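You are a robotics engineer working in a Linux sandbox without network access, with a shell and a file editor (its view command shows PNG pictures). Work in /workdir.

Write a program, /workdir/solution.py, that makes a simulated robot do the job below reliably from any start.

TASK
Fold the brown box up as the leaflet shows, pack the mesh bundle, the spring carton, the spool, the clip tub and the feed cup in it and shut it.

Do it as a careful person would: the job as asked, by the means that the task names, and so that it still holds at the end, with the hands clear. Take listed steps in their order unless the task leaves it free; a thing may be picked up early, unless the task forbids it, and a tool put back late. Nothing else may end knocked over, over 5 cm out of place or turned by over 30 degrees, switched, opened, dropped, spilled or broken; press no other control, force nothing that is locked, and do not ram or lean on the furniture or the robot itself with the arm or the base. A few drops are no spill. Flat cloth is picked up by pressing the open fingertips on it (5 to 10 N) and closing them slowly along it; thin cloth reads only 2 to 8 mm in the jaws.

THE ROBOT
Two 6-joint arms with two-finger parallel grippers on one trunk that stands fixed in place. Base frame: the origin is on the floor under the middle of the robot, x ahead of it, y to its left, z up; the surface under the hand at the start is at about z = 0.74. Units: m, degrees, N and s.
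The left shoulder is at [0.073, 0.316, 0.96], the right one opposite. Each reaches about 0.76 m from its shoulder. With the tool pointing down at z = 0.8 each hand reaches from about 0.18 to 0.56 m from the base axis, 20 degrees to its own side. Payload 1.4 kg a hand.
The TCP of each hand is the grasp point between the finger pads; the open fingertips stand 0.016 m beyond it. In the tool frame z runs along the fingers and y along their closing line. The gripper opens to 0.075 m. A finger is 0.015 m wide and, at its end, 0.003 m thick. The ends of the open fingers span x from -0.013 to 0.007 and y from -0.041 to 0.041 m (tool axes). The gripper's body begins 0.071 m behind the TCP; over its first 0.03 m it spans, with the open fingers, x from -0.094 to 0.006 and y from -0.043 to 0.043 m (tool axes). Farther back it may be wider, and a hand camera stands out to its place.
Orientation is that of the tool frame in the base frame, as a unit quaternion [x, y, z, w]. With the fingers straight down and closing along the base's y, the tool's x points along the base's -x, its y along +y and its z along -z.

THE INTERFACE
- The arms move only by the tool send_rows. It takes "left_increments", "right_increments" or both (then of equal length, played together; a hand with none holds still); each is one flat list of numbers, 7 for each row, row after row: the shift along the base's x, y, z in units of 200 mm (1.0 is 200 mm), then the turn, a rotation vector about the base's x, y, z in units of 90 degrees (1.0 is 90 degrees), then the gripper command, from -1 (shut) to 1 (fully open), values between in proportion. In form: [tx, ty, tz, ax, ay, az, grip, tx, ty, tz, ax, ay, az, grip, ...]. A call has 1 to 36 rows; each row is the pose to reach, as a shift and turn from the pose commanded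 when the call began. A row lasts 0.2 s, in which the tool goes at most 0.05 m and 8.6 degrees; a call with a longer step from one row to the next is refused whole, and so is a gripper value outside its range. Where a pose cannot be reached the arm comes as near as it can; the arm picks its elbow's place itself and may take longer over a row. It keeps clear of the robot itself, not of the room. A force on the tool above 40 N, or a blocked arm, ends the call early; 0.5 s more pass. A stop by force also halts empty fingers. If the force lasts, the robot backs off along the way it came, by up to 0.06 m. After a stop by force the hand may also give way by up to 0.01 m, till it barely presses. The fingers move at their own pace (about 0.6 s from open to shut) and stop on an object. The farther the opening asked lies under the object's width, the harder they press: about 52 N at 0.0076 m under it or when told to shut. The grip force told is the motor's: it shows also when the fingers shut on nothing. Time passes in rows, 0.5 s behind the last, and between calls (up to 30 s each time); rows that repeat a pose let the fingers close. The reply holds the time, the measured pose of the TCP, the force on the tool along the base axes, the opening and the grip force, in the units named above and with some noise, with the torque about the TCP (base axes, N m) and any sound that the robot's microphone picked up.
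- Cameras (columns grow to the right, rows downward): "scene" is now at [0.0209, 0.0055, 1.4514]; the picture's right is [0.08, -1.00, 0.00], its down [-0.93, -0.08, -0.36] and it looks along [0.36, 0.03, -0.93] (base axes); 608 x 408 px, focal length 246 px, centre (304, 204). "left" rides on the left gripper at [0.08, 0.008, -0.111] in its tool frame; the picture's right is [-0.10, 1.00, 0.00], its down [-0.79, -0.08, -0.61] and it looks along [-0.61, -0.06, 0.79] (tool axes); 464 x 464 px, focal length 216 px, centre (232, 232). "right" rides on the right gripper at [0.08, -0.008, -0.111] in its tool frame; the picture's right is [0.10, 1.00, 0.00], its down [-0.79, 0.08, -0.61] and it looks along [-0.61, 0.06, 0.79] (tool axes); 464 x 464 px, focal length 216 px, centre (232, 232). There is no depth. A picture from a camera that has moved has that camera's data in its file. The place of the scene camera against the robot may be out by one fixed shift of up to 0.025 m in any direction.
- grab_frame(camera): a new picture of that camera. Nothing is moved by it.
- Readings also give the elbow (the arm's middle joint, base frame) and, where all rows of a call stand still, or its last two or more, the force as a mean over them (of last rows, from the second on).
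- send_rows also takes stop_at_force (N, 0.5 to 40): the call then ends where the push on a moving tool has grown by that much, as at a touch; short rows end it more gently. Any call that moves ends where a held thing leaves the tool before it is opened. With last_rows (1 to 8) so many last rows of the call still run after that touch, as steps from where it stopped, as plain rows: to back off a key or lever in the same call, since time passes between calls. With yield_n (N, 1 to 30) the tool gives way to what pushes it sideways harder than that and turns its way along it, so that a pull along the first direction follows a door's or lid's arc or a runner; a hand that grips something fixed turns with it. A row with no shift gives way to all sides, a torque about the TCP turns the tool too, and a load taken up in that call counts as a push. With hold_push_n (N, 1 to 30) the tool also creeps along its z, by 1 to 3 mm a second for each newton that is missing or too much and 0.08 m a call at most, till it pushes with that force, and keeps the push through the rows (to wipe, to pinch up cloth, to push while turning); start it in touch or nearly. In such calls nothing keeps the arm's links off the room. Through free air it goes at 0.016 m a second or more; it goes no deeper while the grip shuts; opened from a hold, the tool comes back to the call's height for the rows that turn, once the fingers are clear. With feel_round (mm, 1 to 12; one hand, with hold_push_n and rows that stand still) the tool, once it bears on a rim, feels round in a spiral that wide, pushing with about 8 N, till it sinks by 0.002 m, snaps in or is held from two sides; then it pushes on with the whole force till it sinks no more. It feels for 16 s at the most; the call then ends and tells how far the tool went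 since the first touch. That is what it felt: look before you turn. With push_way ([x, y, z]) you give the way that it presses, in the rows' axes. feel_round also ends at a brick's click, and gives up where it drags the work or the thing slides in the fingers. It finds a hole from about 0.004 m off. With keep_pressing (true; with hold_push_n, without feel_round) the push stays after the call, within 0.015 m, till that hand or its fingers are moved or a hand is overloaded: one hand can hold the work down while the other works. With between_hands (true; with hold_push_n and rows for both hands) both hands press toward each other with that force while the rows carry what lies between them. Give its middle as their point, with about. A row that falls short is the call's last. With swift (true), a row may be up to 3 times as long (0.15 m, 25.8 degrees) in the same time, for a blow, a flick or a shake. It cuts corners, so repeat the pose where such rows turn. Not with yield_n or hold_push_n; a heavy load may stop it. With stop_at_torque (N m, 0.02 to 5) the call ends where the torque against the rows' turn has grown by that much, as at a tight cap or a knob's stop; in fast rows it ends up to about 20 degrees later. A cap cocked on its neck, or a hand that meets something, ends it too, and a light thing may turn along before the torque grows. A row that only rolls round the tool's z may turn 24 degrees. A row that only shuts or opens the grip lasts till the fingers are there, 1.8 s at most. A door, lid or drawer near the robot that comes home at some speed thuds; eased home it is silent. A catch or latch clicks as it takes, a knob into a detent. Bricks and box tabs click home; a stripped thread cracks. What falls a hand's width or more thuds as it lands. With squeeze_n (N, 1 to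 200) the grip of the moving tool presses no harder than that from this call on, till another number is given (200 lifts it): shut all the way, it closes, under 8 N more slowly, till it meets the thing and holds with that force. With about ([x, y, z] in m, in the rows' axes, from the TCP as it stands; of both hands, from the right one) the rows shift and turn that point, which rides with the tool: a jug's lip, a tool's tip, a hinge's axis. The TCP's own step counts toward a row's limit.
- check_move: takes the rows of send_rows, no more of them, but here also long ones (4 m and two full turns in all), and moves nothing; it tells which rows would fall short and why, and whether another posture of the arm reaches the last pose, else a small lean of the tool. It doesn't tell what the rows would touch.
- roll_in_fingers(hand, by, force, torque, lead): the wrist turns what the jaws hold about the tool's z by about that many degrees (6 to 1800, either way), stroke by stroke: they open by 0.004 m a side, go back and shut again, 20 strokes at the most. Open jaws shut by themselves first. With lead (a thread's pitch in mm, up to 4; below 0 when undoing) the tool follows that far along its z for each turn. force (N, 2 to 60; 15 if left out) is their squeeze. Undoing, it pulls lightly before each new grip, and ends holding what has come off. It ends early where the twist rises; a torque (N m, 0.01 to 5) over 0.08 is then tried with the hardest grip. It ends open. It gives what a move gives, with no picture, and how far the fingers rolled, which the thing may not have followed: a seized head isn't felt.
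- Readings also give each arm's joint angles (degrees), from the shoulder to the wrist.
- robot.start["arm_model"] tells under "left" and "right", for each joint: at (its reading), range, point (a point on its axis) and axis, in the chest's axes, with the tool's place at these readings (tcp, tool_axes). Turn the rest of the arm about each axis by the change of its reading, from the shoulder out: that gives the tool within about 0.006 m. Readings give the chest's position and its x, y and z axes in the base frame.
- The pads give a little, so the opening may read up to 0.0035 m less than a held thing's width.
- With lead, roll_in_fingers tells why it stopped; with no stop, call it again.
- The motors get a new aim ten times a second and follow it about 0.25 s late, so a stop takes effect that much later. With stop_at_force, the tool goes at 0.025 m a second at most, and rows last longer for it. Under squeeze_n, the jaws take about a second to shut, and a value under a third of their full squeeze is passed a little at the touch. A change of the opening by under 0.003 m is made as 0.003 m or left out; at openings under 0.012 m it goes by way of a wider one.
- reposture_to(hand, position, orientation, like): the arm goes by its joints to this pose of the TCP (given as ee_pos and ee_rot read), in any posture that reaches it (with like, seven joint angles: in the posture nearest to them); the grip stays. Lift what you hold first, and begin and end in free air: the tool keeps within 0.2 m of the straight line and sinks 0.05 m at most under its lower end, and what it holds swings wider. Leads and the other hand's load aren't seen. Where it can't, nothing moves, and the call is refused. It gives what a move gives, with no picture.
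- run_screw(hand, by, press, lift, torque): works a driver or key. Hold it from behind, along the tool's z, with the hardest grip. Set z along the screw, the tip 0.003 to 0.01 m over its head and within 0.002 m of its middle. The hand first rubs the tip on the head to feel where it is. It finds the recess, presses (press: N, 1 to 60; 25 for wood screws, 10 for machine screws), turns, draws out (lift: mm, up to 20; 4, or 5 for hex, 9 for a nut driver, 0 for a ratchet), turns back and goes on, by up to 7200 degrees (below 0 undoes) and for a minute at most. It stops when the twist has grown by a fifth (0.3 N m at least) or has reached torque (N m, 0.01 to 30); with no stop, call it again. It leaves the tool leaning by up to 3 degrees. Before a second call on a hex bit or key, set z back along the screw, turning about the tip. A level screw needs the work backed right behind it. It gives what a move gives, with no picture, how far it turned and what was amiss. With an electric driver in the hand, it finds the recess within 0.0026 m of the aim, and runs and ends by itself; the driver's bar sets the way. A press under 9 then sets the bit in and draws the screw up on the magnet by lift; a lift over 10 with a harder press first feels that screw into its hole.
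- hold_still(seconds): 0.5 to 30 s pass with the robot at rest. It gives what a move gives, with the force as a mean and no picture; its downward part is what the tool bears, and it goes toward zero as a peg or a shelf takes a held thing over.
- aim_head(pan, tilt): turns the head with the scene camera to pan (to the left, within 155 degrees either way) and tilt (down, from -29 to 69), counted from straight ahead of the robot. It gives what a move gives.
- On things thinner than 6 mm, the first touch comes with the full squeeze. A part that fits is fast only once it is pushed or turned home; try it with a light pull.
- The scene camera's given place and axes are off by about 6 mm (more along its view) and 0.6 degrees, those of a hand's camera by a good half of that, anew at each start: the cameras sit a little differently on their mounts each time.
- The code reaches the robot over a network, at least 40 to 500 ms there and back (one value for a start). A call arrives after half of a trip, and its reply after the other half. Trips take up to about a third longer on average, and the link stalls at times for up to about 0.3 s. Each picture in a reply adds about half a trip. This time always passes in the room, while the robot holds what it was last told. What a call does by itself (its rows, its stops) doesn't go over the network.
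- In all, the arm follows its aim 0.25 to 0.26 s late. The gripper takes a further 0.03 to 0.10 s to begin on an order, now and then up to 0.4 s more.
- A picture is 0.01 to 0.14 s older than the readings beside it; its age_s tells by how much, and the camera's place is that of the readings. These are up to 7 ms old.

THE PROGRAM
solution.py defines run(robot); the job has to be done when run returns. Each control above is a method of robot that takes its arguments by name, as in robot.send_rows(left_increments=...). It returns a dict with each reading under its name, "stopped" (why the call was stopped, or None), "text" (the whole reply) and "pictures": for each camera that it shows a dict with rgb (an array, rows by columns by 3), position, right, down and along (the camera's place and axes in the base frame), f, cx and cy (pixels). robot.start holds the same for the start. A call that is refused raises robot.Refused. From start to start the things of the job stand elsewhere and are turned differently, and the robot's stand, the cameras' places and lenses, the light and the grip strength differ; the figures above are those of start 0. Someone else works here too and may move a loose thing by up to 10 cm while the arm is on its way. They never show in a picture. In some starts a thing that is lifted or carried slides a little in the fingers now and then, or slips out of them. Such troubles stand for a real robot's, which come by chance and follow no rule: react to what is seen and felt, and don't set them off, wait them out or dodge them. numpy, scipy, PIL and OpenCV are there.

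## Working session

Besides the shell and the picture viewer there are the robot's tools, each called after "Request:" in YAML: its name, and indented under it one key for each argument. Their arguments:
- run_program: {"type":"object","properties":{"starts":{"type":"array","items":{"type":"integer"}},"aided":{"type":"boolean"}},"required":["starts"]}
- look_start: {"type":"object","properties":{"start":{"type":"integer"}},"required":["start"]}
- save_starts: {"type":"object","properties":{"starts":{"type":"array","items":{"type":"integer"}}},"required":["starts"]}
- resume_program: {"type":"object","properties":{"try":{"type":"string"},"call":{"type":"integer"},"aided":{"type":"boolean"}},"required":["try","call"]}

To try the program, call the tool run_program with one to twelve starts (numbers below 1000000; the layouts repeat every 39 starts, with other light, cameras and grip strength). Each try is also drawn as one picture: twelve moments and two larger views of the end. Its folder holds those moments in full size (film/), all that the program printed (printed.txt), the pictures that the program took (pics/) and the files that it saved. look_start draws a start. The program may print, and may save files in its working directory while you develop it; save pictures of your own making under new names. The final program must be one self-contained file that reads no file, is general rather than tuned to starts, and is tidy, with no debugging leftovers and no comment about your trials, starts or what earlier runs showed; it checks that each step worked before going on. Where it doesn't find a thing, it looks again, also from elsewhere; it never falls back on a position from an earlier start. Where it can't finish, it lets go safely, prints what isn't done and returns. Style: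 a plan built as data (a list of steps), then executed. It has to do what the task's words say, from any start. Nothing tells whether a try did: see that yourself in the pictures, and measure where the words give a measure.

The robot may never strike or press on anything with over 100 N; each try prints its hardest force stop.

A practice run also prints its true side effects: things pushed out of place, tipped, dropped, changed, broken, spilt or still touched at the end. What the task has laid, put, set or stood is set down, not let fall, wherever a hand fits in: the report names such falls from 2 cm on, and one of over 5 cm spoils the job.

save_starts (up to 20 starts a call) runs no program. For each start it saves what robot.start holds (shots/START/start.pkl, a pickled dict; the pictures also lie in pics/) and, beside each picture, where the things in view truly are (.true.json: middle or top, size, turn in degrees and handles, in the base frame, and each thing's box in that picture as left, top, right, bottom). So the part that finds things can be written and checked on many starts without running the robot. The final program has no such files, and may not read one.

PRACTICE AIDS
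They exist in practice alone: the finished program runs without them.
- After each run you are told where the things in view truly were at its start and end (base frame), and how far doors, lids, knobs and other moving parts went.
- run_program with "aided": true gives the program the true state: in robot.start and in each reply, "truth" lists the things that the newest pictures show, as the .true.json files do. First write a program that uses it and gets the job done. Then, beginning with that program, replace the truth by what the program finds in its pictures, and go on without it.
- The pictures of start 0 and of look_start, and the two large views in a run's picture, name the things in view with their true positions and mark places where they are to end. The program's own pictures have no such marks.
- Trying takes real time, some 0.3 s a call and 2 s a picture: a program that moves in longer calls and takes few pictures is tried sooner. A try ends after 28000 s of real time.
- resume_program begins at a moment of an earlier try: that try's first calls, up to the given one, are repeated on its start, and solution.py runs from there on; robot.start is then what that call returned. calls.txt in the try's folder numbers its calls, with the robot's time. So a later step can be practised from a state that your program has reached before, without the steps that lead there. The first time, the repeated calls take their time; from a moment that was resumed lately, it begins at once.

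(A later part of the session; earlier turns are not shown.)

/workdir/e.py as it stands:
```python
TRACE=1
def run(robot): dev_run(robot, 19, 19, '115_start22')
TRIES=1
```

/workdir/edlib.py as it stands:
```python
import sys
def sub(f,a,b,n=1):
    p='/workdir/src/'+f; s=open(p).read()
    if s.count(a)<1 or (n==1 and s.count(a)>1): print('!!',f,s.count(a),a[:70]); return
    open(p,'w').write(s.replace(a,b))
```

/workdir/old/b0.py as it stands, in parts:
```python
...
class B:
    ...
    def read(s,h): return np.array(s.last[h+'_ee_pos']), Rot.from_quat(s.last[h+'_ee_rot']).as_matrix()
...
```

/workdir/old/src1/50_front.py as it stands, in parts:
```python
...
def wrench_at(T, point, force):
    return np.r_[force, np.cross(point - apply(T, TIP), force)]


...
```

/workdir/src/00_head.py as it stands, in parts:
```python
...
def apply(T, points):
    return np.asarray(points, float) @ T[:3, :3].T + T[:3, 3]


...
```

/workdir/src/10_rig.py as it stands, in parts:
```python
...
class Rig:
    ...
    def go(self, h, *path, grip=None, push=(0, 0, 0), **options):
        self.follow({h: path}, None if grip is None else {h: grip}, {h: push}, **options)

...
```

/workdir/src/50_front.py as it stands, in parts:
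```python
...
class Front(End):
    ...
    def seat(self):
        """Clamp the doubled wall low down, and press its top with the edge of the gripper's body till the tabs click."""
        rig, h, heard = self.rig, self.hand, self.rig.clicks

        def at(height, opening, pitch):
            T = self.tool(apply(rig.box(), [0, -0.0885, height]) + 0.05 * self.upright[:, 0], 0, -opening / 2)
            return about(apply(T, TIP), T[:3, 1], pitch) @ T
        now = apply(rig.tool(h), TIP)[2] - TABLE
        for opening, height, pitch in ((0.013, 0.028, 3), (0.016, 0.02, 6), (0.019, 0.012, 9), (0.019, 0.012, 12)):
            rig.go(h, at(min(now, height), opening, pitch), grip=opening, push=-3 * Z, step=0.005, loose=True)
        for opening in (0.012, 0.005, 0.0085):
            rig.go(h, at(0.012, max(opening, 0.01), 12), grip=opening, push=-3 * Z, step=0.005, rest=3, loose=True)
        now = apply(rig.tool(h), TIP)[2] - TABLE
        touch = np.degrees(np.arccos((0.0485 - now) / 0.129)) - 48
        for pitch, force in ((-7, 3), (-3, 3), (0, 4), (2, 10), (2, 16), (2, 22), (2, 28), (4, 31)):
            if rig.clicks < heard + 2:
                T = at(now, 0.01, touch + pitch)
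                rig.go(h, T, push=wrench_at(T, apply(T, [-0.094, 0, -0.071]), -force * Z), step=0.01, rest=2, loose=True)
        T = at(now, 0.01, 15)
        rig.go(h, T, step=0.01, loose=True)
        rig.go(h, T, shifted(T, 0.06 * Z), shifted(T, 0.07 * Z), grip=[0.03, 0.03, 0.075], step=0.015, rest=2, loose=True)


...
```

```bash
cd /workdir && cat src/30_moves.py src/35_handle.py
```

```text
# ---------------------------------------------------------------- common moves

HOME = {h: pose([0.235, 0.365 * SIDE[h], 1.07], rot(Y, -25) @ DOWN) for h in HANDS}


def tool_at(tip, R):
    return pose(tip - R @ TIP, R)


def wrench_at(T, point, force):
    return np.r_[force, np.cross(point - apply(T, TIP), force)]


def hand_for(rig, y):
    """The hand on the side of the box's lid (y > 0) or of its front."""
    return 'left' if y * rig.box()[1, 1] > 0 else 'right'


def headroom(rig):
    """A height at which the fingertips pass over the box."""
    return max(0.085, 0.04 + max(corners[:, 2].max() for corners in panel_corners(rig.state[FOLDS])))


def park(rig, *hands):
    for h in hands:
        if np.linalg.norm(twist_to(rig.goal[h], HOME[h])) > 0.001:
            rig.travel(h, HOME[h], headroom(rig) if h == hand_for(rig, 1) else 0.1)


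def withdraw(rig, h, far=0.08):
    """Take the load off a hand and draw it back along its fingers."""
    T = rig.goal[h]
    rig.go(h, T, shifted(T, 0.006 * Z), shifted(T, 0.01 * Z - far * T[:3, 2]), loose=True)


def leaning(rig, y, lean):
    """The hand leaning toward the box's lid (y > 0) or front, with its camera toward the robot."""
    across = rig.box()[:3, 0]
    return rot(across, -lean * np.sign(y)) @ axes(-Z, -np.sign(across[0]) * across)


def bear_down(rig, h, T, opening, force):
    park(rig, OTHER[h])
    rig.travel(h, shifted(T, 0.012 * Z), 0.09, opening)
    rig.go(h, T, T, push=[np.zeros(3), -force * Z], step=0.006)


def pin_lid(rig):
    """Hold the flat lid down with the shut fingers."""
    bear_down(rig, hand_for(rig, 1), tool_at(apply(rig.box(), [0, 0.22, 0]), leaning(rig, 1, 35)), 0.0, 20)


def hold_base(rig, y, lean, force):
    """Hold the base down with the open fingers, leaning away from the other hand."""
    box = rig.box()
    R = box[:3, :3] @ rot(X, -lean * np.sign(y)) @ axes(-Z, np.sign(y) * Y)
    bear_down(rig, hand_for(rig, y), tool_at(apply(box, [0, y, 0]), R), 0.075, force)


def observe(rig, camera, *loose):
    """Bring the estimate of the box up to date; loose is as for fit_box."""
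    rig.doubt(BOX, [0.003, 0.003, 0.02])
    rig.doubt([HINGE[name] for name in HINGE if rig.angle(name) > 3 and name not in rig.fixed], 0.03)
    rig.doubt([HINGE[name] for name, _, _ in loose], 0.5)
    shot = rig.look(camera)
    if fit_box(rig, shot, loose):
        return
    rig.doubt(BOX, [0.05, 0.05, 0.3])
    wide = shot if camera == 'scene' else rig.look('scene')
    before, rig.state[BOX] = rig.state[BOX].copy(), match_box(rig, wide, 0.13, np.arange(-40, 41, 2))
    found = fit_box(rig, wide, loose)
    if not found:
        rig.state[BOX] = before
    if not (camera != 'scene' and fit_box(rig, shot, loose) or found):
        raise Failed('the box is not to be made out')


# ---------------------------------------------------------------- looking round

def find_blank(rig):
    """Move the arms out of view, and find the blank and the table's edge."""
    rig.follow({h: [HOME[h]] for h in HANDS}, step=0.04)
    rig.take(rig.robot.aim_head(pan=0, tilt=62))
    shot = rig.look('scene')
    rig.state[BOX] = 0.42, 0.05, 0
    rig.state[BOX] = match_box(rig, shot, 0.3, np.r_[-60:61:3, 120:241:3])
    if not fit_box(rig, shot):
        raise Failed('the blank is not to be made out')
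    find_table(rig, shot)


def calibrate(rig, h):
    """Look at the blank from several sides, to learn where this hand truly is."""
    s, fitted = SIDE[h], 0
    rig.look(h)
    middle = np.r_[np.clip(rig.state[BOX][0], 0.35, 0.46), rig.state[BOX][1], TABLE]
    for shift, yaw, lean in (((-0.04, 0.06, 0.15), 45, (0, -10)), ((-0.03, 0.02, 0.08), 90, (-20, 0)), ((-0.05, -0.04, 0.08), 10, (-25, 0)),
                             ((0, 0, 0.08), 50, (10, -25)), ((-0.05, 0.05, 0.07), 110, (0, 0))):
        T = pose(middle + np.multiply(shift, [1, s, 1]), turn(np.radians([lean[0] * s, lean[1], 0])) @ rot(Z, -s * yaw) @ DOWN)
        while rig.arm[h].room([T]) < 3 and T[0, 3] > 0.25:
            T = shifted(T, 0.01 * unit((rig.arm[h].points[0] - T[:3, 3]) * [1, 1, 0]))
        rig.travel(h, T, 0.07)
        shot = rig.look(h)
        fitted += fitted > 0 and fit_box(rig, shot) or fit_box(rig, shot, (), match_box(rig, shot, 0.12, np.arange(-12, 13, 1.5)))
    park(rig, h)
    if fitted < 4:
        observe(rig, 'scene')
        raise Failed('the %s hand does not see the blank well' % h)


def facing(rig):
    """1 when the lid lies to the robot's left, else -1."""
    return 1 if np.cos(rig.state[BOX][2]) > 0 else -1


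def named(rig, name):
    """The panel that 'near' or 'far' in its name stands for."""
    near, far = HANDS[::facing(rig)]
    return name.replace('near', near).replace('far', far)


def work_place(rig):
    """Where both hands can best work on the blank. It stays short of the leaflet, with room for a finger
    beyond the far side or wing while that is the next to be folded."""
    toward, rim = facing(rig), np.vstack(panel_corners(rig.state[FOLDS]))
    if rig.angle(named(rig, 'far side')) < 45:
        rim = np.vstack([rim, [toward * 0.148, 0, 0]])
    elif rig.angle('front wall') > 80 and rig.angle(named(rig, 'far lid wing')) < 45:
        rim = np.vstack([rim, [toward * 0.135, 0.215, 0]])
    across = 0.25 * rig.middle - 0.11 * toward
    x, y = toward * rim[:, 0], toward * rim[:, 1] + across
    foot, skew, right, left = rig.leaflet
    room = foot + skew * y - x - 0.005 + np.maximum(0, np.maximum(right - y, y - left) - 0.03)
    return np.array([min(max(0.39, rig.edge + 0.103), room.min()), across, np.pi * (toward < 0)])


def packing_place(rig):
    return np.array([min(max(0.33, rig.edge + 0.078), work_place(rig)[0]), 0.3 * rig.middle, work_place(rig)[2]])


def way_to(rig, place):
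    """The box's places on a slide to this one; it turns about the middle of the blank."""
    start, middle = rig.state[BOX], np.array([0, 0.075, 0])
    ends = apply(flat_pose(start), middle), apply(flat_pose(place), middle)
    yaws = start[2] + np.linspace(0, 1, 8) * ((place[2] - start[2] + np.pi) % (2 * np.pi) - np.pi)
    return np.array([np.r_[(point - turn(yaw * Z) @ middle)[:2], yaw] for point, yaw in zip(np.linspace(*ends, 8), yaws)])


def is_at(rig, place, within):
    way = way_to(rig, place)
    return np.linalg.norm((way[-1] - way[0]) * [1, 1, 0.15 * (rig.angle('back wall') < 10)]) < within


def drag_box(rig, place):
    """Slide the box under the shut fingers of one hand, or of both where it has to turn."""
    def path(h, y, lean, yaw):
        tips = [apply(flat_pose(p), [0, y, 0]) for p in way_to(rig, place)]
        return [tool_at(tip, rot(np.cross(tip - rig.arm[h].points[0], Z), lean) @ rot(Z, yaw) @ DOWN) for tip in tips]

    def ease(h, *hold):
        mine = path(h, *hold)
        gaps = [500 * rig.gap(h, [mine[k]], path(other, *its)[k]) for other, its in holds.items() for k in (0, -1)]
        return min([12, rig.arm[h].room(mine), 500 * rig.clearance(h, mine)] + gaps)
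    flat, holds = rig.angle('back wall') < 10, {}
    if flat and abs(way_to(rig, place)[-1, 2] - rig.state[BOX][2]) > 0.055:
        force, choices = 12, [[(hand_for(rig, y), y) for y in ys] for ys in ((0.24, 0.19), (-0.04, -0.01))]
    else:
        place = np.r_[place[:2], rig.state[BOX][2]]
        force, choices = 15, [[(h, y) for y in ((0.02, 0.2) if flat else (-0.01,)) for h in HANDS]]
    for spots in choices:
        h, *hold = max([(*spot, lean, yaw) for spot in spots for lean in (10, 0, 22, 35) for yaw in (0, 40, -40, 80, -80)], key=lambda c: ease(*c))
        holds[h] = hold
    park(rig, *[h for h in HANDS if h not in holds or len(holds) > 1])
    for h in holds:
        rig.travel(h, shifted(path(h, *holds[h])[0], 0.06 * Z), headroom(rig), 0.075)
        if h == next(iter(holds)):
            observe(rig, h)
    paths = {h: path(h, *holds[h]) for h in holds}
    rig.follow({h: [shifted(paths[h][0], 0.012 * Z)] for h in holds}, dict.fromkeys(holds, 0.0), rest=2)
    rig.follow({h: paths[h][:1] * 2 for h in holds}, pushes=dict.fromkeys(holds, [np.zeros(3), -force * Z]), step=0.006)
    friction = dict.fromkeys(holds, 0.25 * force)

    def left_to(h, k):
        return (apply(paths[h][k], TIP) - apply(rig.tool(h), TIP)) * [1, 1, 0]
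    for k in (1, 2, 3, 4, 5, 6, 7, 7, 7):
        ways = {h: left_to(h, k) / max(0.004, np.linalg.norm(left_to(h, k))) for h in holds}
        if max(np.linalg.norm(left_to(h, k)) for h in holds) > 0.003:
            rig.follow({h: [rig.goal[h], paths[h][k]] for h in holds}, pushes={h: friction[h] * ways[h] - force * Z for h in holds}, step=0.012)
            friction = {h: np.clip(friction[h] + 150 * left_to(h, k) @ ways[h], 1, 0.55 * force) for h in holds}
    whole = way_to(rig, place)[-1] - rig.state[BOX]
    rig.state[BOX] += whole - np.mean([left_to(h, 7) for h in holds], 0)
    rig.doubt(BOX, 0.005 + 0.2 * abs(whole))
    rig.follow({h: [rig.tool(h)] for h in holds}, pushes=dict.fromkeys(holds, -force * Z), rest=0, step=0.006)
    rig.follow({h: [rig.goal[h], shifted(rig.goal[h], 0.006 * Z), shifted(rig.goal[h], 0.06 * Z)] for h in holds})
    park(rig, *HANDS)
    observe(rig, 'scene')


def slide_box(rig, where):
    """Bring the box to the place that where tells."""
    for within in (0.013, 0.013, 0.018):
        if not is_at(rig, where(rig), within):
            drag_box(rig, where(rig))
    if not is_at(rig, where(rig), 0.028):
        raise Failed('the box does not follow')


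# ---------------------------------------------------------------- handling the things

SEEN = 0.66         # how well a thing must show to be believed
PAD = np.array([0, 0, 0.008])
BERTHS = {'spring carton': (0.043, -0.036), 'mesh bundle': (-0.0385, -0.036),       # from the middle of the box, base axes
          'clip tub': (0.0535, 0.036), 'feed cup': (0.0, 0.036), 'spool': (-0.0535, 0.036)}


def find_things(rig, names=THINGS):
    """Look for these things from the head, and with the hands for those that it does not show."""
    park(rig, *HANDS)
    views = [('scene', None)] + [(h, pose([x, SIDE[h] * y + rig.middle, 0.94], rot(Y, -15) @ DOWN)) for y in (0.42, 0.22) for x in (0.3, 0.45) for h in HANDS]
    missing = set(names)
    for camera, T in views:
        if T is not None:
            rig.travel(camera, T, 0.2)
        shot = rig.look(camera)
        for name in sorted(missing):
            place, shows = find_thing(rig, shot, THINGS[name], np.array([0.45, rig.middle]), 0.6)
            if shows > SEEN:
                rig.places[name] = place
                missing.remove(name)
        if T is not None:
            park(rig, camera)
        if not missing:
            return
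    raise Failed('not found: ' + ', '.join(sorted(missing)))


def survey(rig):
    park(rig, *HANDS)
    find_table(rig, rig.look('scene'))
    find_things(rig)


def floor_at(rig, place):
    return CARD if (abs(apply(inv(rig.box()), [*place[:2], TABLE])[:2]) < 0.085).all() else 0.0


def hand_at(place):
    return 'left' if place[1] > 0 else 'right'


def grasp_pose(rig, place, yaw, lean):
    """The hand round a thing, with its camera toward this yaw, leaning to the camera's side."""
    R = axes(-Z, [*polar(yaw), 0]) @ rot(Y, -lean)
    return pose(np.r_[place[:2], TABLE + floor_at(rig, place) + 0.014 + 0.00006 * abs(lean)] - R @ PAD, R)


def finger_room(rig, thing, T, opening):
    """How far the open fingers stay from the other things."""
    fingers = apply(T, [(x, s * (opening / 2 + 0.004), 0) for x in (0.007, -0.008, -0.02) for s in (1, -1)])[:, :2]
    rims = [np.float32(THINGS[name].outline(place)[:, :2]) for name, place in rig.places.items() if name != thing.name]
    return min([0.02] + [-cv2.pointPolygonTest(rim, tuple(point), True) - 0.004 for rim in rims for point in fingers])


def best_grasp(rig, h, thing, place, leans=(0, 12, -12, 24, -24, 35, 44, 51), yaws=None):
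    """The most upright grasp that leaves room: (ease, lean, yaw)."""
    if yaws is None:
        yaws = np.arange(0, 360, 15) if thing.round else np.degrees(place[2]) + np.array([0, 180])
    best = (-np.inf,)
    for lean in leans:
        for yaw in yaws:
            T = grasp_pose(rig, place, yaw, lean)
            path = [T, shifted(T, 0.06 * Z - 0.04 * T[:3, 2] * (lean > 30))]
            ease = min(10, rig.arm[h].room(path), 3 + 500 * rig.clearance(h, path), 1 + 1000 * finger_room(rig, thing, T, thing.width + 0.02))
            best = max(best, (ease - 0.01 * abs(rig.arm[h].posture(T)[0][5]), lean, yaw))
        if best[0] > 2:
            break
    return best


def pick(rig, h, thing, height, leans):
    """Look at a thing from near and take it. Tells the lean of the grasp, and the hand's pose relative to the thing."""
    place, boxed = rig.places[thing.name], floor_at(rig, rig.places[thing.name]) > 0
    yaws = np.degrees(rig.state[BOX][2]) + np.array([0, 180]) if boxed and thing.round else None
    opening = min(0.075, thing.width + (0.012 if boxed else 0.026))
    for _ in range(3):
        ease, lean, yaw = best_grasp(rig, h, thing, place, leans, yaws)
        if ease < -8:
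            raise Failed('no way to take the ' + thing.name)
        T = grasp_pose(rig, place, yaw, lean)
        rig.travel(h, shifted(T, 0.065 * Z - 0.04 * T[:3, 2] * (lean > 30)), height, 0.075)
        seen, shows = find_thing(rig, rig.look(h), thing, place, 0.13, floor_at(rig, place))
        if shows < SEEN:
            find_things(rig, [thing.name])
            seen = rig.places[thing.name]
        turned = (seen[2] - place[2] + np.pi / 2) % np.pi - np.pi / 2
        near = shows >= SEEN and np.linalg.norm(seen[:2] - place[:2]) < 0.02 and abs(turned) < 0.3
        place = rig.places[thing.name] = seen
        if near:
            break
    else:
        raise Failed('the %s is not to be made out' % thing.name)
    yaw += np.degrees(turned)
    T = grasp_pose(rig, place, yaw, lean)
    rig.go(h, shifted(T, 0.04 * Z), T, grip=opening, step=0.012)
    rig.settle(h, 0.002)
    rig.go(h, T, grip=0.0, squeeze_n=thing.squeeze, rest=7)
    hold = inv(flat_pose([*place[:2], np.radians(yaw)])) @ shifted(rig.tool(h), -floor_at(rig, place) * Z)
    hold[1, 3] = 0
    if not holds(rig, h, thing):
        release(rig, h, 0.075)
        raise Failed('the %s is not in the fingers' % thing.name)
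    return lean, hold


def holds(rig, h, thing):
    return -0.009 < rig.width(h) - thing.width < 0.006


def release(rig, h, opening):
    T = rig.goal[h]
    rig.go(h, T, grip=opening, rest=2, squeeze_n=200, loose=True)
    rig.go(h, shifted(T, 0.045 * Z), shifted(T, 0.075 * Z), grip=[opening, 0.075], step=0.012, loose=True)


def carry(rig, h, thing, hold, place, height):
    rig.travel(h, shifted(flat_pose(place) @ hold, 0.06 * Z), height, step=0.03)
    if not holds(rig, h, thing):
        rig.go(h, rig.goal[h], grip=0.075, squeeze_n=200, loose=True)
        find_things(rig, [thing.name])
        raise Failed('the %s slipped out' % thing.name)


def set_down(rig, h, thing, hold, place):
    T = shifted(flat_pose(place) @ hold, floor_at(rig, place) * Z)
    rig.go(h, shifted(T, 0.048 * Z), step=0.012, loose=True)
    rig.settle(h, 0.0015)
    rig.go(h, shifted(T, 0.01 * Z), T, push=[np.zeros(3), -2 * Z], step=0.008, loose=True)
    rig.go(h, rig.tool(h), rest=0, loose=True)
    release(rig, h, thing.width + 0.009)
    seen, shows = find_thing(rig, rig.look(h), thing, place, 0.06, floor_at(rig, place))
    rig.places[thing.name] = seen
    if shows < SEEN:
        find_things(rig, [thing.name])


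def in_the_way(rig, thing, place, margin=0.0):
    """Whether a thing would be in the way of the blank or the hands."""
    work, rim = work_place(rig), thing.outline(place)
    zones = [(p, 0.15, -0.19, 0.34) for p in way_to(rig, work)] + [(work, 0.17, -0.245, 0.44), (packing_place(rig), 0.17, -0.2, 0.29)]
    return any((abs(apply(inv(flat_pose(p)), rim)[:, :2] - [0, (front + back) / 2]) < np.array([side, (back - front) / 2]) + margin).all(1).any()
               for p, side, front, back in zones)


def spare_spot(rig, h, thing, leans):
    """A free spot at the side, from which the thing can be taken with the hand upright."""
    points, _, bare = bare_table(rig, rig.look('scene'))
    free = cv2.distanceTransform((bare & (points[..., 0] > max(0.2, rig.edge))).astype('u1'), cv2.DIST_L2, 5) * 0.004
    spots = points[::3, ::3][(free[::3, ::3] > thing.radius + 0.008) & (SIDE[h] * points[::3, ::3, 1] > 0.25)][:, :2]
    for name, place in rig.places.items():
        if name != thing.name:
            spots = spots[np.linalg.norm(spots - place[:2], axis=1) > thing.radius + THINGS[name].radius + 0.015]
    for spot in sorted(spots, key=lambda spot: np.linalg.norm((spot - [0.42, 0.38 * SIDE[h] + 0.25 * rig.middle]) * [0.6, 1])):
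        place = np.r_[spot, np.pi]
        if not in_the_way(rig, thing, place, 0.008) and all(best_grasp(rig, h, thing, place, [lean], [180])[0] > 4 for lean in leans):
            return place
    raise Failed('no spot for the ' + thing.name)


def is_ready(rig, name, leans):
    thing, place = THINGS[name], rig.places[name]
    return (best_grasp(rig, hand_at(place), thing, place, leans)[0] > 1
            and (rig.angle('back wall') > 15 or not in_the_way(rig, thing, place)))


def rake(rig, h, thing):
    """Draw a thing that is too far off to be grasped nearer, with the fingertips on its top."""
    def way(lean, swing, side):
        top = np.r_[rig.places[thing.name][:2], TABLE + thing.height]
        out = unit((top - rig.arm[h].points[0]) * [1, 1, 0])
        across = rot(Z, swing) @ np.cross(Z, out)
        R = rot(across, -lean) @ axes(-Z, side * across)
        return [tool_at(top + shift, R) for shift in (0.04 * Z - 0.05 * out, 0.015 * Z, 0 * Z, -0.08 * out, 0.05 * Z - 0.13 * out)]
    best = max([(lean, swing, side) for lean in (45, 55, 62) for swing in (0, 15, -15, 30, -30) for side in (1, -1)], key=lambda c: rig.ease(h, way(*c)))
    rig.travel(h, way(*best)[0], 0.1, 0.075)
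    seen, shows = find_thing(rig, rig.look(h), thing, rig.places[thing.name], 0.13)
    if shows > SEEN:
        rig.places[thing.name] = seen
    _, over, on, near, away = way(*best)
    rig.go(h, over, grip=0.0, step=0.012, rest=2)
    rig.settle(h, 0.002)
    rig.go(h, on, on, near, push=[np.zeros(3), -5 * Z, -5 * Z], step=0.008, rest=2)
    rig.go(h, near, shifted(near, 0.015 * Z), away, step=0.012)
    find_things(rig, [thing.name])


def put_aside(rig, name, leans=(0,)):
    """Move a thing that is in the way, or awkward to take at these leans, to a spot at the side."""
    if is_ready(rig, name, leans):
        return
    thing, h = THINGS[name], hand_at(rig.places[name])
    park(rig, *HANDS)
    for _ in range(3):
        ease, lean, _ = best_grasp(rig, h, thing, rig.places[name])
        if ease > 0 or np.linalg.norm(rig.places[name][:2] - rig.arm[h].points[0][:2]) < 0.5:
            break
        rake(rig, h, thing)
    spot = spare_spot(rig, h, thing, {0, lean, *leans})
    _, hold = pick(rig, h, thing, headroom(rig), [lean])
    carry(rig, h, thing, hold, spot, headroom(rig))
    set_down(rig, h, thing, hold, spot)
    if not is_ready(rig, name, leans):
        raise Failed('the %s is still in the way' % name)


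def berth(rig, name):
    """Where a thing goes in the box."""
    box = rig.box()
    way = np.sign(box[0, 0])
    return np.r_[apply(box, [way * BERTHS[name][0], way * BERTHS[name][1] + 0.0035, 0])[:2], rig.state[BOX][2] + np.pi * (way > 0)]


def is_packed(rig, name):
    rim = apply(inv(rig.box()), THINGS[name].outline(rig.places[name]))
    miss = abs(rig.places[name] - berth(rig, name))
    return abs(rim[:, 0]).max() < 0.0835 and -0.072 < rim[:, 1].min() and rim[:, 1].max() < 0.08 and miss[0] < 0.006 and miss[1] < 0.01


def pack(rig, name):
    thing, h = THINGS[name], 'right' if name in ('spring carton', 'feed cup') else 'left'
    park(rig, OTHER[h])
    height = headroom(rig) + 0.01 if h == hand_for(rig, 1) else 0.09
    lean = max((0, 10, 20), key=lambda lean: min(12, rig.arm[h].room([shifted(grasp_pose(rig, berth(rig, name), 180, lean), z * Z) for z in (0, 0.08)])) - 0.01 * lean)
    if not floor_at(rig, rig.places[name]):
        put_aside(rig, name, [lean])
    _, hold = pick(rig, h, thing, height, [lean])
    carry(rig, h, thing, hold, berth(rig, name), height)
    observe(rig, h)
    set_down(rig, h, thing, hold, berth(rig, name))
    if not is_packed(rig, name):
        raise Failed('the %s is not in its place' % name)
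```

```bash
cd /workdir && cat src/40_fold.py src/45_ears.py src/60_lid.py src/70_plan.py
```

```text
# ---------------------------------------------------------------- folding

GRIP = 4700         # newtons a metre of asked opening
NAIL = 0.0025       # thickness of a fingertip


def outer_face(fold, radius):
    """A point on the underside of a folded panel, outward and upward from the top of its crease."""
    return radius * polar(fold) + CARD / 2 * (polar(fold - 90) - [0, 1])


class Straddle:
    """One hand astride a crease that lies on the table: its inner finger holds the blank down
    while its outer finger works the panel."""

    def __init__(self, rig, name, along=0.0):
        self.rig, self.name, self.panel, self.along, self.drift = rig, name, PANELS[name], along, 0.0
        self.length, choices = self.panel.length, []
        for self.hand in HANDS:
            for self.way in (1, -1):
                self.aim_at(0.02)
                path = [self.pose(lean, 0.045) for lean in (0, 20, 40)]
                choices.append((rig.arm[self.hand].room(path), self.hand, self.way))
        _, self.hand, self.way = max(choices)

    def aim_at(self, inside):
        """Choose the inner fingertip's place, so far inside the crease."""
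        box = self.rig.box()
        self.out, self.axis = box[:3, :3] @ self.panel.out, box[:3, :3] @ self.panel.axis
        self.anchor = apply(box, self.panel.crease) - (inside + self.drift) * self.out + self.along * self.way * self.axis
        self.upright = axes(-Z, self.way * self.axis) @ rot(Y, -4)

    def pose(self, lean, opening, height=0.0):
        """The hand leaning inward, with its inner fingertip over the anchor."""
        R = rot(self.axis, lean) @ self.upright
        return pose(self.anchor + height * Z + self.reach(lean, opening / 2) - R @ TIP, R)

    def reach(self, lean, distance):
        return distance * rot(self.axis, lean) @ self.out

    def press(self, lean, opening, force, moment=0.0):
        return np.r_[-force * Z, np.cross(self.reach(lean, opening / 2), force * Z) + moment * self.axis]

    def hover(self):
        """Go over the crease and look how far the panel is folded."""
        self.aim_at(0.02)
        self.rig.travel(self.hand, self.pose(0, 0.06, 0.07), 0.085, 0.075)
        observe(self.rig, self.hand, *[(self.name, 0, 100)] * (self.name in self.rig.worked))
        self.rig.worked.add(self.name)
        return self.rig.angle(self.name)

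    def land(self, inside, opening, within):
        """Set one fingertip on the blank and one on the table. Tells the lean that this takes."""
        rig, h, lean = self.rig, self.hand, -np.degrees(CARD / opening)
        for again in range(3):
            if again:
                rig.go(h, shifted(rig.goal[h], 0.01 * Z))
            self.aim_at(inside)
            rig.go(h, self.pose(lean, opening, max(0.008, apply(rig.goal[h], TIP)[2] - TABLE)), self.pose(lean, opening, 0.008), grip=opening)
            rig.settle(h)
            rig.go(h, *[self.pose(lean, opening)] * 2, push=[np.zeros(3), -18 * Z], step=0.004)
            tip = apply(rig.tool(h), TIP) - self.reach(lean, opening / 2)
            miss = (tip - self.anchor) @ self.out - self.drift
            self.anchor, self.upright = tip, rot(self.axis, -lean) @ rig.tool(h)[:3, :3]
            self.drift += 0.8 * miss
            if abs(miss) < within:
                break
        return lean

    def most_lean(self, least):
        return max([least] + [lean for lean in (32, 36, 40) if self.rig.arm[self.hand].room([self.pose(lean, self.length)]) > 8])

    def play(self, steps):
        """Go through (lean, opening, squeeze, moment, force) steps with the inner finger pressed down.
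        If the arm is stopped, the stroke ends there."""
        with contextlib.suppress(Failed):
            self.rig.go(self.hand, *[self.pose(*s[:2]) for s in steps], grip=[s[1] - s[2] for s in steps],
                        push=[self.press(s[0], s[1], s[4], s[3]) for s in steps], step=0.02, rest=2, loose=True, squeeze_n=200)

    def let_go(self, lean, opening):
        """Open the jaws and stand the hand up with the blank still held; then take the load off."""
        rig, h = self.rig, self.hand
        steps = [(lean, width) for width in np.linspace(rig.width(h), opening, 4)[1:]] + [(lean / 2, opening), (0, opening)]
        self.play([(*step, 0, 0, 15) for step in steps])
        rig.go(h, rig.goal[h], shifted(rig.goal[h], 0.012 * Z), rest=0)

    def rock(self, angle, inside):
        """With the inner finger so far inside the crease, squeeze the panel's edge and lean the hand over,
        so that the edge rides up on the outer finger."""
        rig, h, flat = self.rig, self.hand, angle < 5
        edge = outer_face(angle, self.length)[0]
        first = self.land(0.007, edge + 0.017, 0.003) - 0.6 * flat
        self.anchor, span = self.anchor + (0.007 - inside) * self.out, inside + edge
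        rig.go(h, self.pose(first, span), push=self.press(first, span, 7), rest=0)
        rig.go(h, self.pose(first, span), push=self.press(first, span, 7), grip=span - 0.001, rest=4, loose=True)
        self.anchor = apply(rig.tool(h), TIP) - self.reach(first, rig.width(h) / 2)
        force = 27 if flat else 25
        rig.go(h, self.pose(first, span), push=self.press(first, span, force + 1), rest=0, loose=True)
        rig.go(h, self.pose(first, span), push=rig.push[h], grip=span - 0.014, squeeze_n=23 if flat else 19, rest=5, loose=True)
        span, most = rig.width(h), self.most_lean(28)
        asked = span - rig.reply[h + '_grasp_force'] / GRIP
        leans = np.linspace(first, most, 20)
        self.play([(lean, opening, opening - asked, 0.15 * (lean > first), force - 0.13 * lean)
                   for lean, opening in zip(leans, span - 0.003 * (leans / 40) ** 2)])
        self.let_go(most, edge + 0.017)

    def wind(self, angle, target):
        """Close the jaws on a raised panel, so that it slides up, and bear down on it with the outer finger."""
        length, radius = self.length, 0.77 * self.length
        lean = self.land(min(0.068 - outer_face(angle, length)[0], 0.054), 0.075, 0.004)
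        self.rig.go(self.hand, self.pose(lean, 0.075), push=self.press(lean, 0.075, 20), rest=0)
        heel = np.array([(apply(self.rig.box(), self.panel.crease) - self.anchor) @ self.out + NAIL, 0])
        steps, most = [], min(self.most_lean(34), bearing(outer_face(125, radius) + heel))
        for fold in np.r_[np.arange(angle + 6, min(target, 125), 6), np.arange(125, target + 1, 4)]:
            tip = outer_face(fold, radius) + heel
            lean = np.interp(fold, [max(62, angle), 115], [0, most]) if fold < 125 else min(most, bearing(tip))
            if fold - lean < 90:
                opening = (outer_face(fold, length) + heel) @ polar(lean)
            else:
                opening = tip @ polar(fold - 90) / (polar(lean) @ polar(fold - 90))
            steps.append((lean, opening - NAIL, np.interp(fold, [125, 145], [0.001, 0.002]), np.interp(fold, [115, 128, 145], [0.1, 0, -0.35]),
                          np.interp(fold, [60, 80, 120, 140], [24, 20, 20, 27])))
        self.play(steps)
        self.let_go(min(25, lean), 0.075)


def fold_panel(rig, name, rest, over):
    """Fold a panel over, to so many degrees, until it stands at rest degrees by itself."""
    slide_box(rig, work_place)
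    grip = Straddle(rig, named(rig, name))
    park(rig, OTHER[grip.hand])
    angle, before, winds, winding = grip.hover(), -np.inf, 0, False
    for _ in range(10):
        if angle >= rest - 1.5 * winds:
            return
        stuck = angle < before + 2
        winding = angle > 45 or (not winding and angle > 22 if stuck else angle > 29)
        if winding:
            grip.wind(angle, over + 2 * winds)
            winds += angle > 58
        else:
            grip.rock(angle, 0.003)
        before, angle = angle, grip.hover()
    raise Failed('the %s stands at %d degrees' % (name, angle))


def break_inner_crease(rig):
    """Start the fold between the front wall's top and the inner wall, while the hand has room for it."""
    grip = Straddle(rig, 'inner wall', 0.022)
    park(rig, OTHER[grip.hand])
    for _ in range(6):
        angle = grip.hover()
        if angle >= 19:
            return
        grip.rock(angle, 0.001)
    raise Failed('the inner wall stays flat')


def straighten_side(rig, name):
    """Press a side up again that has sagged."""
    grip = Straddle(rig, named(rig, name))
    park(rig, OTHER[grip.hand])
    grip.wind(grip.hover(), 98)
    if grip.hover() < 74:
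        raise Failed('the %s stands at %d degrees' % (name, rig.angle(grip.name)))


def sweep_ear(rig, h, name, target, height):
    """Sweep an ear inward with the shut fingers."""
    panel = PANELS[name]
    sense = -np.sign(panel.crease[0] * panel.out[1])

    def arc(lean, yaw):
        box = rig.box()
        hinge, out = apply(box, [np.sign(panel.crease[0]) * 0.0925, panel.crease[1], height]), box[:3, :3] @ panel.out
        rays = [rot(Z, -sense * fold) @ out for fold in np.linspace(rig.angle(name) - 24, target - 7, 12)]
        R = rot(np.cross(hinge - rig.arm[h].points[0], Z), lean)
        return [tool_at(hinge + 0.036 * ray, R @ rot(ray, -12 * sense * (lean == 0)) @ rot(Z, yaw) @ axes(-Z, -out)) for ray in rays]
    way = max([(lean, yaw) for lean in (0, 12, 22) for yaw in (0, 25, -25, 50, -50, 75, -75)], key=lambda way: rig.ease(h, arc(*way)))
    rig.travel(h, shifted(arc(*way)[0], (0.06 - height) * Z), 0.085, 0.0)
    observe(rig, h, (name, -10, 110))
    path = arc(*way)
    rig.go(h, shifted(path[0], (0.06 - height) * Z), path[0])
    rig.force_along(h, path[1:] + path[-1:], 0.0, TIP, most=5)
    rig.go(h, *path[-2:-7:-2], shifted(path[-6], (0.075 - height) * Z))
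    rig.go(h, rig.goal[h], grip=0.075, rest=2)
    rig.expect({name: 80})
    observe(rig, h, (name, -10, 110))


def fold_ears(rig, end, rest, target, height):
    """Hold the lid down and turn both ears at one end of the box inward."""
    h, names = hand_for(rig, -1), [side + ' ' + end + ' ear' for side in HANDS]
    pin_lid(rig)
    for name in names:
        for more in (0, 6, 10):
            if rig.angle(name) < rest:
                sweep_ear(rig, h, name, target + more, height)
    withdraw(rig, OTHER[h])
    if min(map(rig.angle, names)) < rest - 3:
        raise Failed('the %s ears spring back' % end)


LID_LOOSE = (('back wall', 0, 92), ('lid', 0, 95))


class Lid(End):
    def __init__(self, rig):
        super().__init__(rig, 1, ('back wall', 'lid', 'lid flap'))
        rig.worked.add('lid')

    def lift(self):
        """Pinch the flap and lift the lid by it, far enough to start the back wall's crease."""
        rig, h = self.rig, self.hand

        def at(rise):
            lid = min(0.4 * rise, 11)
            return self.tool(apply(self.frames(rise - lid, lid, rig.angle('lid flap'))[2], [0, 0.305, CARD / 2]),
                             rise + rig.angle('lid flap') - 90 - min(3, 0.1 * rise))
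        self.pinch(lambda: at(rig.angle('back wall') + rig.angle('lid')), 0.03)
        path = [at(rise) for rise in np.linspace(rig.angle('back wall') + rig.angle('lid'), 44, 9)]
        path = [T for T in path if rig.arm[h].room([T]) > 0]
        rig.go(h, *path[1:], push=[1.5 * -T[:3, 2] for T in path[1:]], step=0.015, rest=2, loose=True)
        rig.go(h, *path[-2:2:-1], step=0.015, rest=0, loose=True)
        rig.go(h, path[3], grip=0.03, rest=3, loose=True)
        withdraw(rig, h, 0.05)

    def behind(self, wall, lid, along, lean):
        """The shut fingers on the lid's outer face, so far from its crease."""
        return self.tool(apply(self.frames(wall, lid, 90)[1], [0, 0.1297 + along, -0.003]), lean)

    def push_up(self):
        """Get under the lid's end. Tells the way on from there till the back wall stands, and the lid's fold by then."""
        rig, first, lid = self.rig, self.rig.angle('back wall') - 5, self.rig.angle('lid')
        last = np.clip(4 + 1.5 * lid, 4, 64)
        path = [self.behind(wall, np.interp(wall, [first, 90], [lid, last]), 0.14, np.interp(wall + lid, [10, 28], [-60, -50]))
                for wall in np.linspace(first, 90, 10)]
        path = [shifted(T, max(0, TABLE + 0.0035 - apply(T, TIP)[2]) * Z) for T in path]
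        rig.travel(self.hand, shifted(path[0], 0.038 * self.out), headroom(rig), 0.0)
        rig.go(self.hand, path[0], step=0.012)
        return path[1:], last

    def stand(self):
        path = self.push_up()[0] + [self.behind(90, 10, 0.14, -48)]
        self.rig.go(self.hand, *path, step=0.02, rest=2)
        self.rig.go(self.hand, *path[-2:0:-1], shifted(path[1], 0.05 * self.out), step=0.02)

    def over(self, lid):
        """The pose that holds the lid at this fold."""
        return self.behind(90, lid, np.interp(lid, [0, 45, 72], [0.14, 0.135, 0.115]), np.interp(lid, [0, 76], [-50, -40]))

    def fold_held(self):
        """The lid's fold, by where the fingers on it are."""
        _, y, z = apply(inv(self.rig.box()) @ self.rig.tool(self.hand), TIP) - [0, 0.0867, 0.049]
        return np.degrees(np.arctan2(-y, z))

    def finger(self, y, z):
        """The other hand's shut fingers over the front wall."""
        return tool_at(apply(self.rig.box(), [0, y, z]), leaning(self.rig, -1, 38))

    def pin(self):
        """Hold the box down by the top of its front wall."""
        rig, other = self.rig, OTHER[self.hand]
        rig.travel(other, self.finger(-0.083, 0.075), 0.1, 0.0)
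        observe(rig, other)
        rig.go(other, self.finger(-0.0825, 0.054), step=0.012)
        rig.settle(other)
        rig.go(other, *[self.finger(-0.0825, 0.046)] * 2, push=[np.zeros(3), -16 * Z], step=0.004)
        if apply(rig.tool(other), TIP)[2] < TABLE + 0.034:
            raise Failed('the finger missed the front wall')

    def tuck(self):
        """Bend the flap in with the other hand and lower the lid with it. Tells whether the flap went into the box."""
        rig, h, other = self.rig, self.hand, OTHER[self.hand]

        def on_flap(lid, fold, along=0.024):
            _, y, z = apply(inv(rig.box()) @ self.frames(90, lid, fold)[2], [0, 0.2927 + along, -0.002])
            return self.finger(y, max(z, 0.052))
        lid = self.fold_held()
        rig.go(other, rig.goal[other], self.finger(-0.095, 0.062), on_flap(lid, 55, 0.05), on_flap(lid, 25, 0.045),
               *[on_flap(lid, fold) for fold in (25, 45, 65, 85, 100, 112)], step=0.012)
        for lid, fold, force in ((75, 112, 1.5), (78, 110, 1.5), (81, 106, 2), (83, 103, 2.5)):
            rig.follow({h: [self.over(lid)], other: [on_flap(lid, fold)]}, pushes={h: -force * Z, other: self.out}, step=0.005)
        return self.fold_held() > 80

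    def bring_over(self):
        """Swing the lid over and tuck its flap in."""
        rig, h = self.rig, self.hand
        self.pin()
        path, lid = self.push_up()
        path += [self.over(fold) for fold in np.linspace(lid, 70, 2 + int((70 - lid) / 7))[1:]]
        rig.force_along(h, path, 0.0, TIP, most=4)
        rig.expect({'back wall': 50, 'lid': 50})
        tucked = self.tuck()
        rig.go(OTHER[h], self.finger(-0.11, 0.075), step=0.01)
        if not tucked:
            rig.go(h, self.over(50), self.over(25), self.behind(55, 30, 0.15, -50))
            raise Failed('the flap has not gone in')

    def press(self):
        rig, h = self.rig, self.hand
        for force in (4, 10):
            rig.go(h, self.over(90), push=-force * Z, step=0.005)
        rig.go(h, rig.goal[h], shifted(rig.goal[h], 0.02 * Z), step=0.006)
        rig.go(h, shifted(rig.goal[h], 0.06 * Z))


def raise_back(rig):
    """Crease the back wall and leave it and the lid half raised."""
    lid = Lid(rig)
    hold_base(rig, -0.03, 25, 18)
    for act in (Lid.lift, Lid.lift, Lid.stand):
        if rig.angle('back wall') + 0.8 * rig.angle('lid') < (25 if act is Lid.stand else 4):
            act(lid)
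            rig.expect({'back wall': 38 if act is Lid.stand else 10})
            park(rig, lid.hand)
            observe(rig, 'scene', ('back wall', 0, 60))
    withdraw(rig, OTHER[lid.hand])
    if rig.angle('back wall') < 25:
        raise Failed('the back wall stays down')


def shut_lid(rig):
    lid = Lid(rig)
    park(rig, *HANDS)
    if rig.angle('back wall') + rig.angle('lid') < 168:
        lid.bring_over()
    else:
        rig.travel(lid.hand, lid.over(68), 0.13, 0.0)
    lid.press()
    park(rig, *HANDS)
    rig.expect({'back wall': 90, 'lid': 91})
    observe(rig, 'scene', *LID_LOOSE)
    if min(rig.angle('back wall'), rig.angle('lid')) < 86:
        raise Failed('the lid is not down')


# ---------------------------------------------------------------- the plan

PLAN = [
    ('find the blank', find_blank),
    *[('calibrate the %s hand' % h, calibrate, h) for h in HANDS],
    ('survey the table', survey),
    *[('get the %s out of the way' % name, put_aside, name) for name in THINGS],
    ('square the blank', slide_box, work_place),
    ('start the inner wall\'s crease', break_inner_crease),
    *[('fold the %s up' % name, fold_panel, name, 83, 153) for name in ('far side', 'near side')],
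    ('square the blank', slide_box, work_place),
    ('turn the front ears in', fold_ears, 'front', 77, 160, 0.008),
    ('crease the inner wall', crease_inner_wall),
    *[('straighten the %s' % name, straighten_side, name) for name in ('far side', 'near side')],
    ('raise the front wall', raise_front),
    ('roll the inner wall over and lock its tabs', lock_front),
    ('square the box', slide_box, work_place),
    ('turn the back ears in', fold_ears, 'back', 85, 165, 0.026),
    *[('fold the %s' % name, fold_panel, name, 86, 165) for name in ('far lid wing', 'near lid wing')],
    ('fold the lid flap', fold_panel, 'lid flap', 60, 128),
    ('raise the back wall', raise_back),
    ('bring the box between the hands', slide_box, packing_place),
    *[('pack the %s' % name, pack, name) for name in BERTHS],
    ('shut the lid', shut_lid)]
TRIES = 4


def let_go(rig):
    """Free both hands from whatever they touch and take them out of the way."""
    for h in sorted(HANDS, key=lambda h: rig.push[h].any()) * 2:
        with contextlib.suppress(Failed, rig.robot.Refused):
            if rig.goal[h][2, 3] < TABLE + 0.09:
                opening = min(0.075, rig.width(h) + 0.03) if rig.width(h) > 0.0015 or not rig.push[h].any() else 0.0
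                rig.go(h, rig.goal[h], grip=opening, push=rig.push[h], squeeze_n=200, rest=3, loose=True)
                rig.go(h, rig.goal[h], shifted(rig.goal[h], 0.06 * Z), step=0.012, loose=True)
            park(rig, h)


def execute(rig, plan):
    for k, (text, action, *arguments) in enumerate(plan):
        for attempt in range(TRIES):
            try:
                if attempt:
                    let_go(rig)
                    if rig.places:
                        observe(rig, 'scene', *LID_LOOSE * ('lid' in rig.worked))
                action(rig, *arguments)
                break
            except (Failed, rig.robot.Refused) as trouble:
                print('%s: %s' % (text, trouble))
        else:
            let_go(rig)
            print('Not done: ' + '; '.join(step[0] for step in plan[k:]))
            return


def run(robot):
    execute(Rig(robot), PLAN)
```

```bash
cd /workdir && cat src/dev.py; cat mk.sh s.sh g.sh; ls runs | tail -20; df -h /workdir | tail -1
```

```text
import pickle, sys, os, time, glob, traceback
np.set_printoptions(precision=1, suppress=True, linewidth=200)
TRACE = False; RAW = ''; RESCUE = False; DUMP = True
_LOG = open('log.txt', 'w')
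def log(*a):
    __import__('builtins').print(*a, file=_LOG, flush=True)
def print(*a):
    log('  PRINT', *a)
def short(k): return ''.join(w[0] for w in k.split()).upper() if k != 'lid flap' else 'FL'
class Counted:
    def __init__(s, robot, n=0): s._r = robot; s.n = n; s.truth = {}; s.start = robot.start; s.Refused = robot.Refused; s.t = 0; s.pics = 0
    def __getattr__(s, k):
        f = getattr(s._r, k)
        def g(**kw):
            s.n += 1; s.pics += k == 'grab_frame'
            r = f(**kw); s.t = r.get('time_s', s.t)
            if 'truth' in r: s.truth = {t['name'].replace('brown box ', ''): t for t in r['truth']}
            extra = [l for l in r['text'].split('\n') if not l.startswith(('left_', 'right_', 'chest', 'head', 'time_s', 'stops so far', 'left joints allow', 'you aimed', 'right joints allow'))]
            if r.get('stopped'): extra.append([int(np.linalg.norm(r[h + '_ft_force'])) for h in HANDS])
            if extra and k != 'grab_frame': log('   !', s.n, k, str(extra).replace('(the readings are from after the stop)', '').replace('the force on the tool passed its limit at', '')[:190], '|', str(r.get('stopped'))[:40])
            return r
        return g
def save(rig, tag):
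    pickle.dump(({k: v for k, v in rig.__dict__.items() if k not in ('arm', 'robot', 'tracker')}, {h: a.__dict__ for h, a in rig.arm.items()}, rig.robot.n), open(f'cp_{tag}.pkl', 'wb'))
def revive(d, arms):
    rig = Rig.__new__(Rig); rig.middle = 0.044; rig.caution = 0.015; rig.worked = set(); rig.fixed = set(); rig.__dict__.update(d); rig.arm = {}
    for h in HANDS: rig.arm[h] = Arm.__new__(Arm); rig.arm[h].__dict__.update(arms[h])
    return rig
def load(robot, run, tag):
    d, arms, n = pickle.load(open(sorted(glob.glob(f'/workdir/runs/{run}*/cp_{tag}.pkl'))[-1], 'rb'))
    rig = revive(d, arms); rig.robot = Counted(robot, n)
    return rig
def true_state(T):
    a, b = [], []
    for k in ('front wall', 'back wall', 'left side', 'right side'):
        if k in T: a.append(PANELS[k].crease[:2]); b.append(T[k]['pivot'][:2])
    P = None
    if 'brown box' in T:
        a.append([0, 0]); b.append(T['brown box']['centre'][:2]); a = np.array(a) @ [1, 1j]; b = np.array(b) @ [1, 1j]
        yaw = np.angle(((b - b.mean()) * np.conj(a - a.mean())).sum() + 0.01 * np.exp(1j * np.radians(T['brown box']['yaw'])))
        c = b.mean() - a.mean() * np.exp(1j * yaw); P = np.array([c.real, c.imag, yaw])
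    return P, {k: t['now'] for k, t in T.items() if 'now' in t}
def dump(rig, shot, kind, *args):
    if DUMP: pickle.dump(({k: v for k, v in rig.__dict__.items() if k not in ('arm', 'robot', 'tracker')}, {h: a.__dict__ for h, a in rig.arm.items()},
                     shot.name, shot.picture, *args, rig.robot.truth), open(f'{kind}_{rig.robot.n:04d}.pkl', 'wb'))
_fit = fit_box
def fit_box(rig, shot, loose=(), start=None):
    dump(rig, shot, 'ob' if start is None or not os.path.exists(f'ob_{rig.robot.n:04d}.pkl') else 'oc', loose, start)
    ok = _fit(rig, shot, loose, start); P, ang = true_state(rig.robot.truth); names = [n for n, _, _ in loose]
    off = '' if P is None else ' '.join(f'{v:.0f}' for v in np.r_[(rig.state[BOX] - P)[:2] * 1000]) + f' {(np.degrees(rig.state[32] - P[2]) + 180) % 360 - 180:.1f}'
    rig.told = getattr(rig, 'told', {})
    show = [k for k in HINGE if k in names or k in ang and (abs(ang[k] - rig.angle(k)) > 3.5 or abs(ang[k] - rig.told.get(k, 0)) > 2.5)]
    rig.told.update({k: ang[k] for k in show if k in ang})
    log(f'  {rig.robot.n} {shot.name[0]}', '' if ok else 'NOFIT', *rig.quality, f'({rig.state[30]*1000:.0f} {rig.state[31]*1000:.0f} {np.degrees(rig.state[32]):.0f})', f'e[{off}]',
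        *[f'{short(k)}={rig.angle(k):.0f}' + (f'/{ang[k]:.0f}' if k in ang else '') for k in show])
    if RESCUE:
        for k in ang:
            if abs(ang[k] - rig.angle(k)) > 6: rig.expect({k: ang[k]})
    return ok
_look = Rig.look
def look(rig, name):
    pic = rig.robot.grab_frame(camera=name)['pictures'][name]; shot = Shot(rig, name, pic); shot.picture = pic
    return shot
Rig.look = look
_find = find_thing
def find_thing(rig, shot, thing, centre, reach, floor=0.0):
    p, q = _find(rig, shot, thing, centre, reach, floor)
    if reach > 0.04:
        if reach < 0.2: dump(rig, shot, 'th', thing.name, (centre, reach, floor))
        t = rig.robot.truth.get(thing.name)
        log(f'  {rig.robot.n} {shot.name[0]} {thing.name[:6]} q{q:.2f}', np.round(p[:2] * 1000).astype(int), '' if t is None else f"e{np.round((p[:2] - t['centre'][:2]) * 1000).astype(int)}" + ('' if thing.round else f" {(np.degrees(p[2]) - t['yaw'] + 90) % 180 - 90:.0f}") + (f" tilt {t['tilt']}" if t.get('tilt') else ''))
    return p, q
_table = find_table
def find_table(rig, shot):
    _table(rig, shot); log('  table', round(rig.edge * 1000), round(rig.middle * 1000), np.round(rig.leaflet * 1000).astype(int), round(work_place(rig)[0] * 1000))
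_send = Rig.send
def send(rig, aims, grips, **kw):
    try: _send(rig, aims, grips, **kw)
    finally:
        for h in aims:
            m = twist_to(rig.read[h], aims[h][-1]); a, b = np.linalg.norm(m[:3]) * 1000, np.degrees(np.linalg.norm(m[3:]))
            if a > 122 or b > 23: log(f'   lag {rig.robot.n} {a:.0f} {b:.0f}', np.round(np.linalg.norm(rig.force(h))))
        if TRACE:
            for h in aims: trace(rig, h)
Rig.send = send
def trace(rig, h, tag=''):
    g = rig.width(h); T = inv(rig.box()) @ rig.tool(h); P, ang = true_state(rig.robot.truth)
    a, b = (apply(T, TIP + [0, s * g / 2, 0]) * 1000 for s in (1, -1)); rig.told = getattr(rig, 'told', {})
    new = {k: v for k, v in ang.items() if abs(v - rig.told.get(k, 0)) > 1.5}; rig.told.update(new)
    if P is not None and np.abs((P - getattr(rig, 'P0', 0)) * [1, 1, 0.15]).max() > 0.0015: rig.P0 = P; tag += ' B%.0f,%.0f,%.1f' % (P[0] * 1e3, P[1] * 1e3, np.degrees(P[2]) % 360)
    if rig.push[OTHER[h]].any(): tag += ' H%d' % np.linalg.norm(rig.force(OTHER[h]))
    log('   ', rig.robot.n, tag, h[0], a, *([b] if g > .001 else []), 'g', round(g * 1000, 1), round(rig.reply[h + '_grasp_force']), 'roll', round(np.degrees(np.arcsin(T[2, 1]))), 'F', np.round(rig.box()[:3, :3].T @ rig.force(h)).astype(int), *[f'{short(k)}={v:.0f}' for k, v in new.items()])
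def dev_run(robot, first=0, last=99, run=None):
    rig = load(robot, run, first) if run else Rig(Counted(robot))
    def wrap(k, text, action):
        def f(rig, *a):
            if getattr(rig, 'at_step', -1) != k or k == first and not hasattr(f, 'x'):
                f.x = 1; rig.at_step = k; save(rig, k); log(f'#{k} {text} @{rig.robot.n} t{rig.robot.t:.0f}')
            action(rig, *a)
        return f
    try: execute(rig, [(t, wrap(k, t, act), *a) for k, (t, act, *a) in enumerate(PLAN) if first <= k <= last])
    except Exception: log(traceback.format_exc()[-900:])
    save(rig, last + 1); log(f'#end @{rig.robot.n} t{rig.robot.t:.0f} pics {rig.robot.pics}')
#!/bin/bash
cd /workdir; cat src/[0-9]*.py src/dev.py $1 > solution.py; python3 -m py_compile solution.py
#!/bin/bash
# s.sh RUN : troubles of each start
cd /workdir; for d in runs/$1*; do echo "== $d"; grep -E '^#|PRINT|Error|File' $d/log.txt | sed -E 's/; the commanded pose.*//; s/ +/ /g; s/stopped in row/row/; s/PRINT [^:]*:/ -/; s/the force on the tool passed its limit at//; s/\(the readings.*//' | cut -c1-110 | awk '/^#/{h=$0; next} {if(h)print h; h=""; print} END{print h}'; done; date +%H:%M
#!/bin/bash
# g.sh RUN START FROM TO : log between steps
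cd /workdir; awk -v a="#$3" -v b="#$(( ${4:-$3} + 1 ))" '$1==a{p=1} $1==b{p=0} p' runs/$1*_start$2/log.txt | sed -E 's/ +/ /g; s/\[ /[/g; s/; the commanded pose is now the measured one//; s/\| stopped.*//; s/send_rows //; s/roll //' | cut -c1-${W:-170}
105_start0
106_start0
107_start0
108_start0
109_start0
110_start0
111_start0
112_start0
113_start0
114_start10
114_start17
114_start28
114_start4
115_start10
115_start14
115_start18
115_start22
115_start33
115_start6
116_start22
/dev/vda        252G  3.9G   78G   5% /
```

```bash
cd /workdir && python3 - <<'E'
exec(open('/workdir/edlib.py').read())
sub('50_front.py', """            if rig.clicks < heard + 2:
                T = at(now, 0.01, touch + pitch)
                rig.go(h, T, push=wrench_at(T, apply(T, [-0.094, 0, -0.071]), -force * Z), step=0.01, rest=2, loose=True)
""", """            if rig.clicks >= heard + 2:
                break
            T = at(now, 0.01, touch + pitch)
            with contextlib.suppress(Failed):
                rig.go(h, T, push=wrench_at(T, apply(T, [-0.094, 0, -0.071]), -force * Z), step=0.01, rest=2, loose=True)
""")
E
printf "def run(robot): dev_run(robot)\n" > e.py; ./mk.sh e.py
```

```text
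(no output)
```

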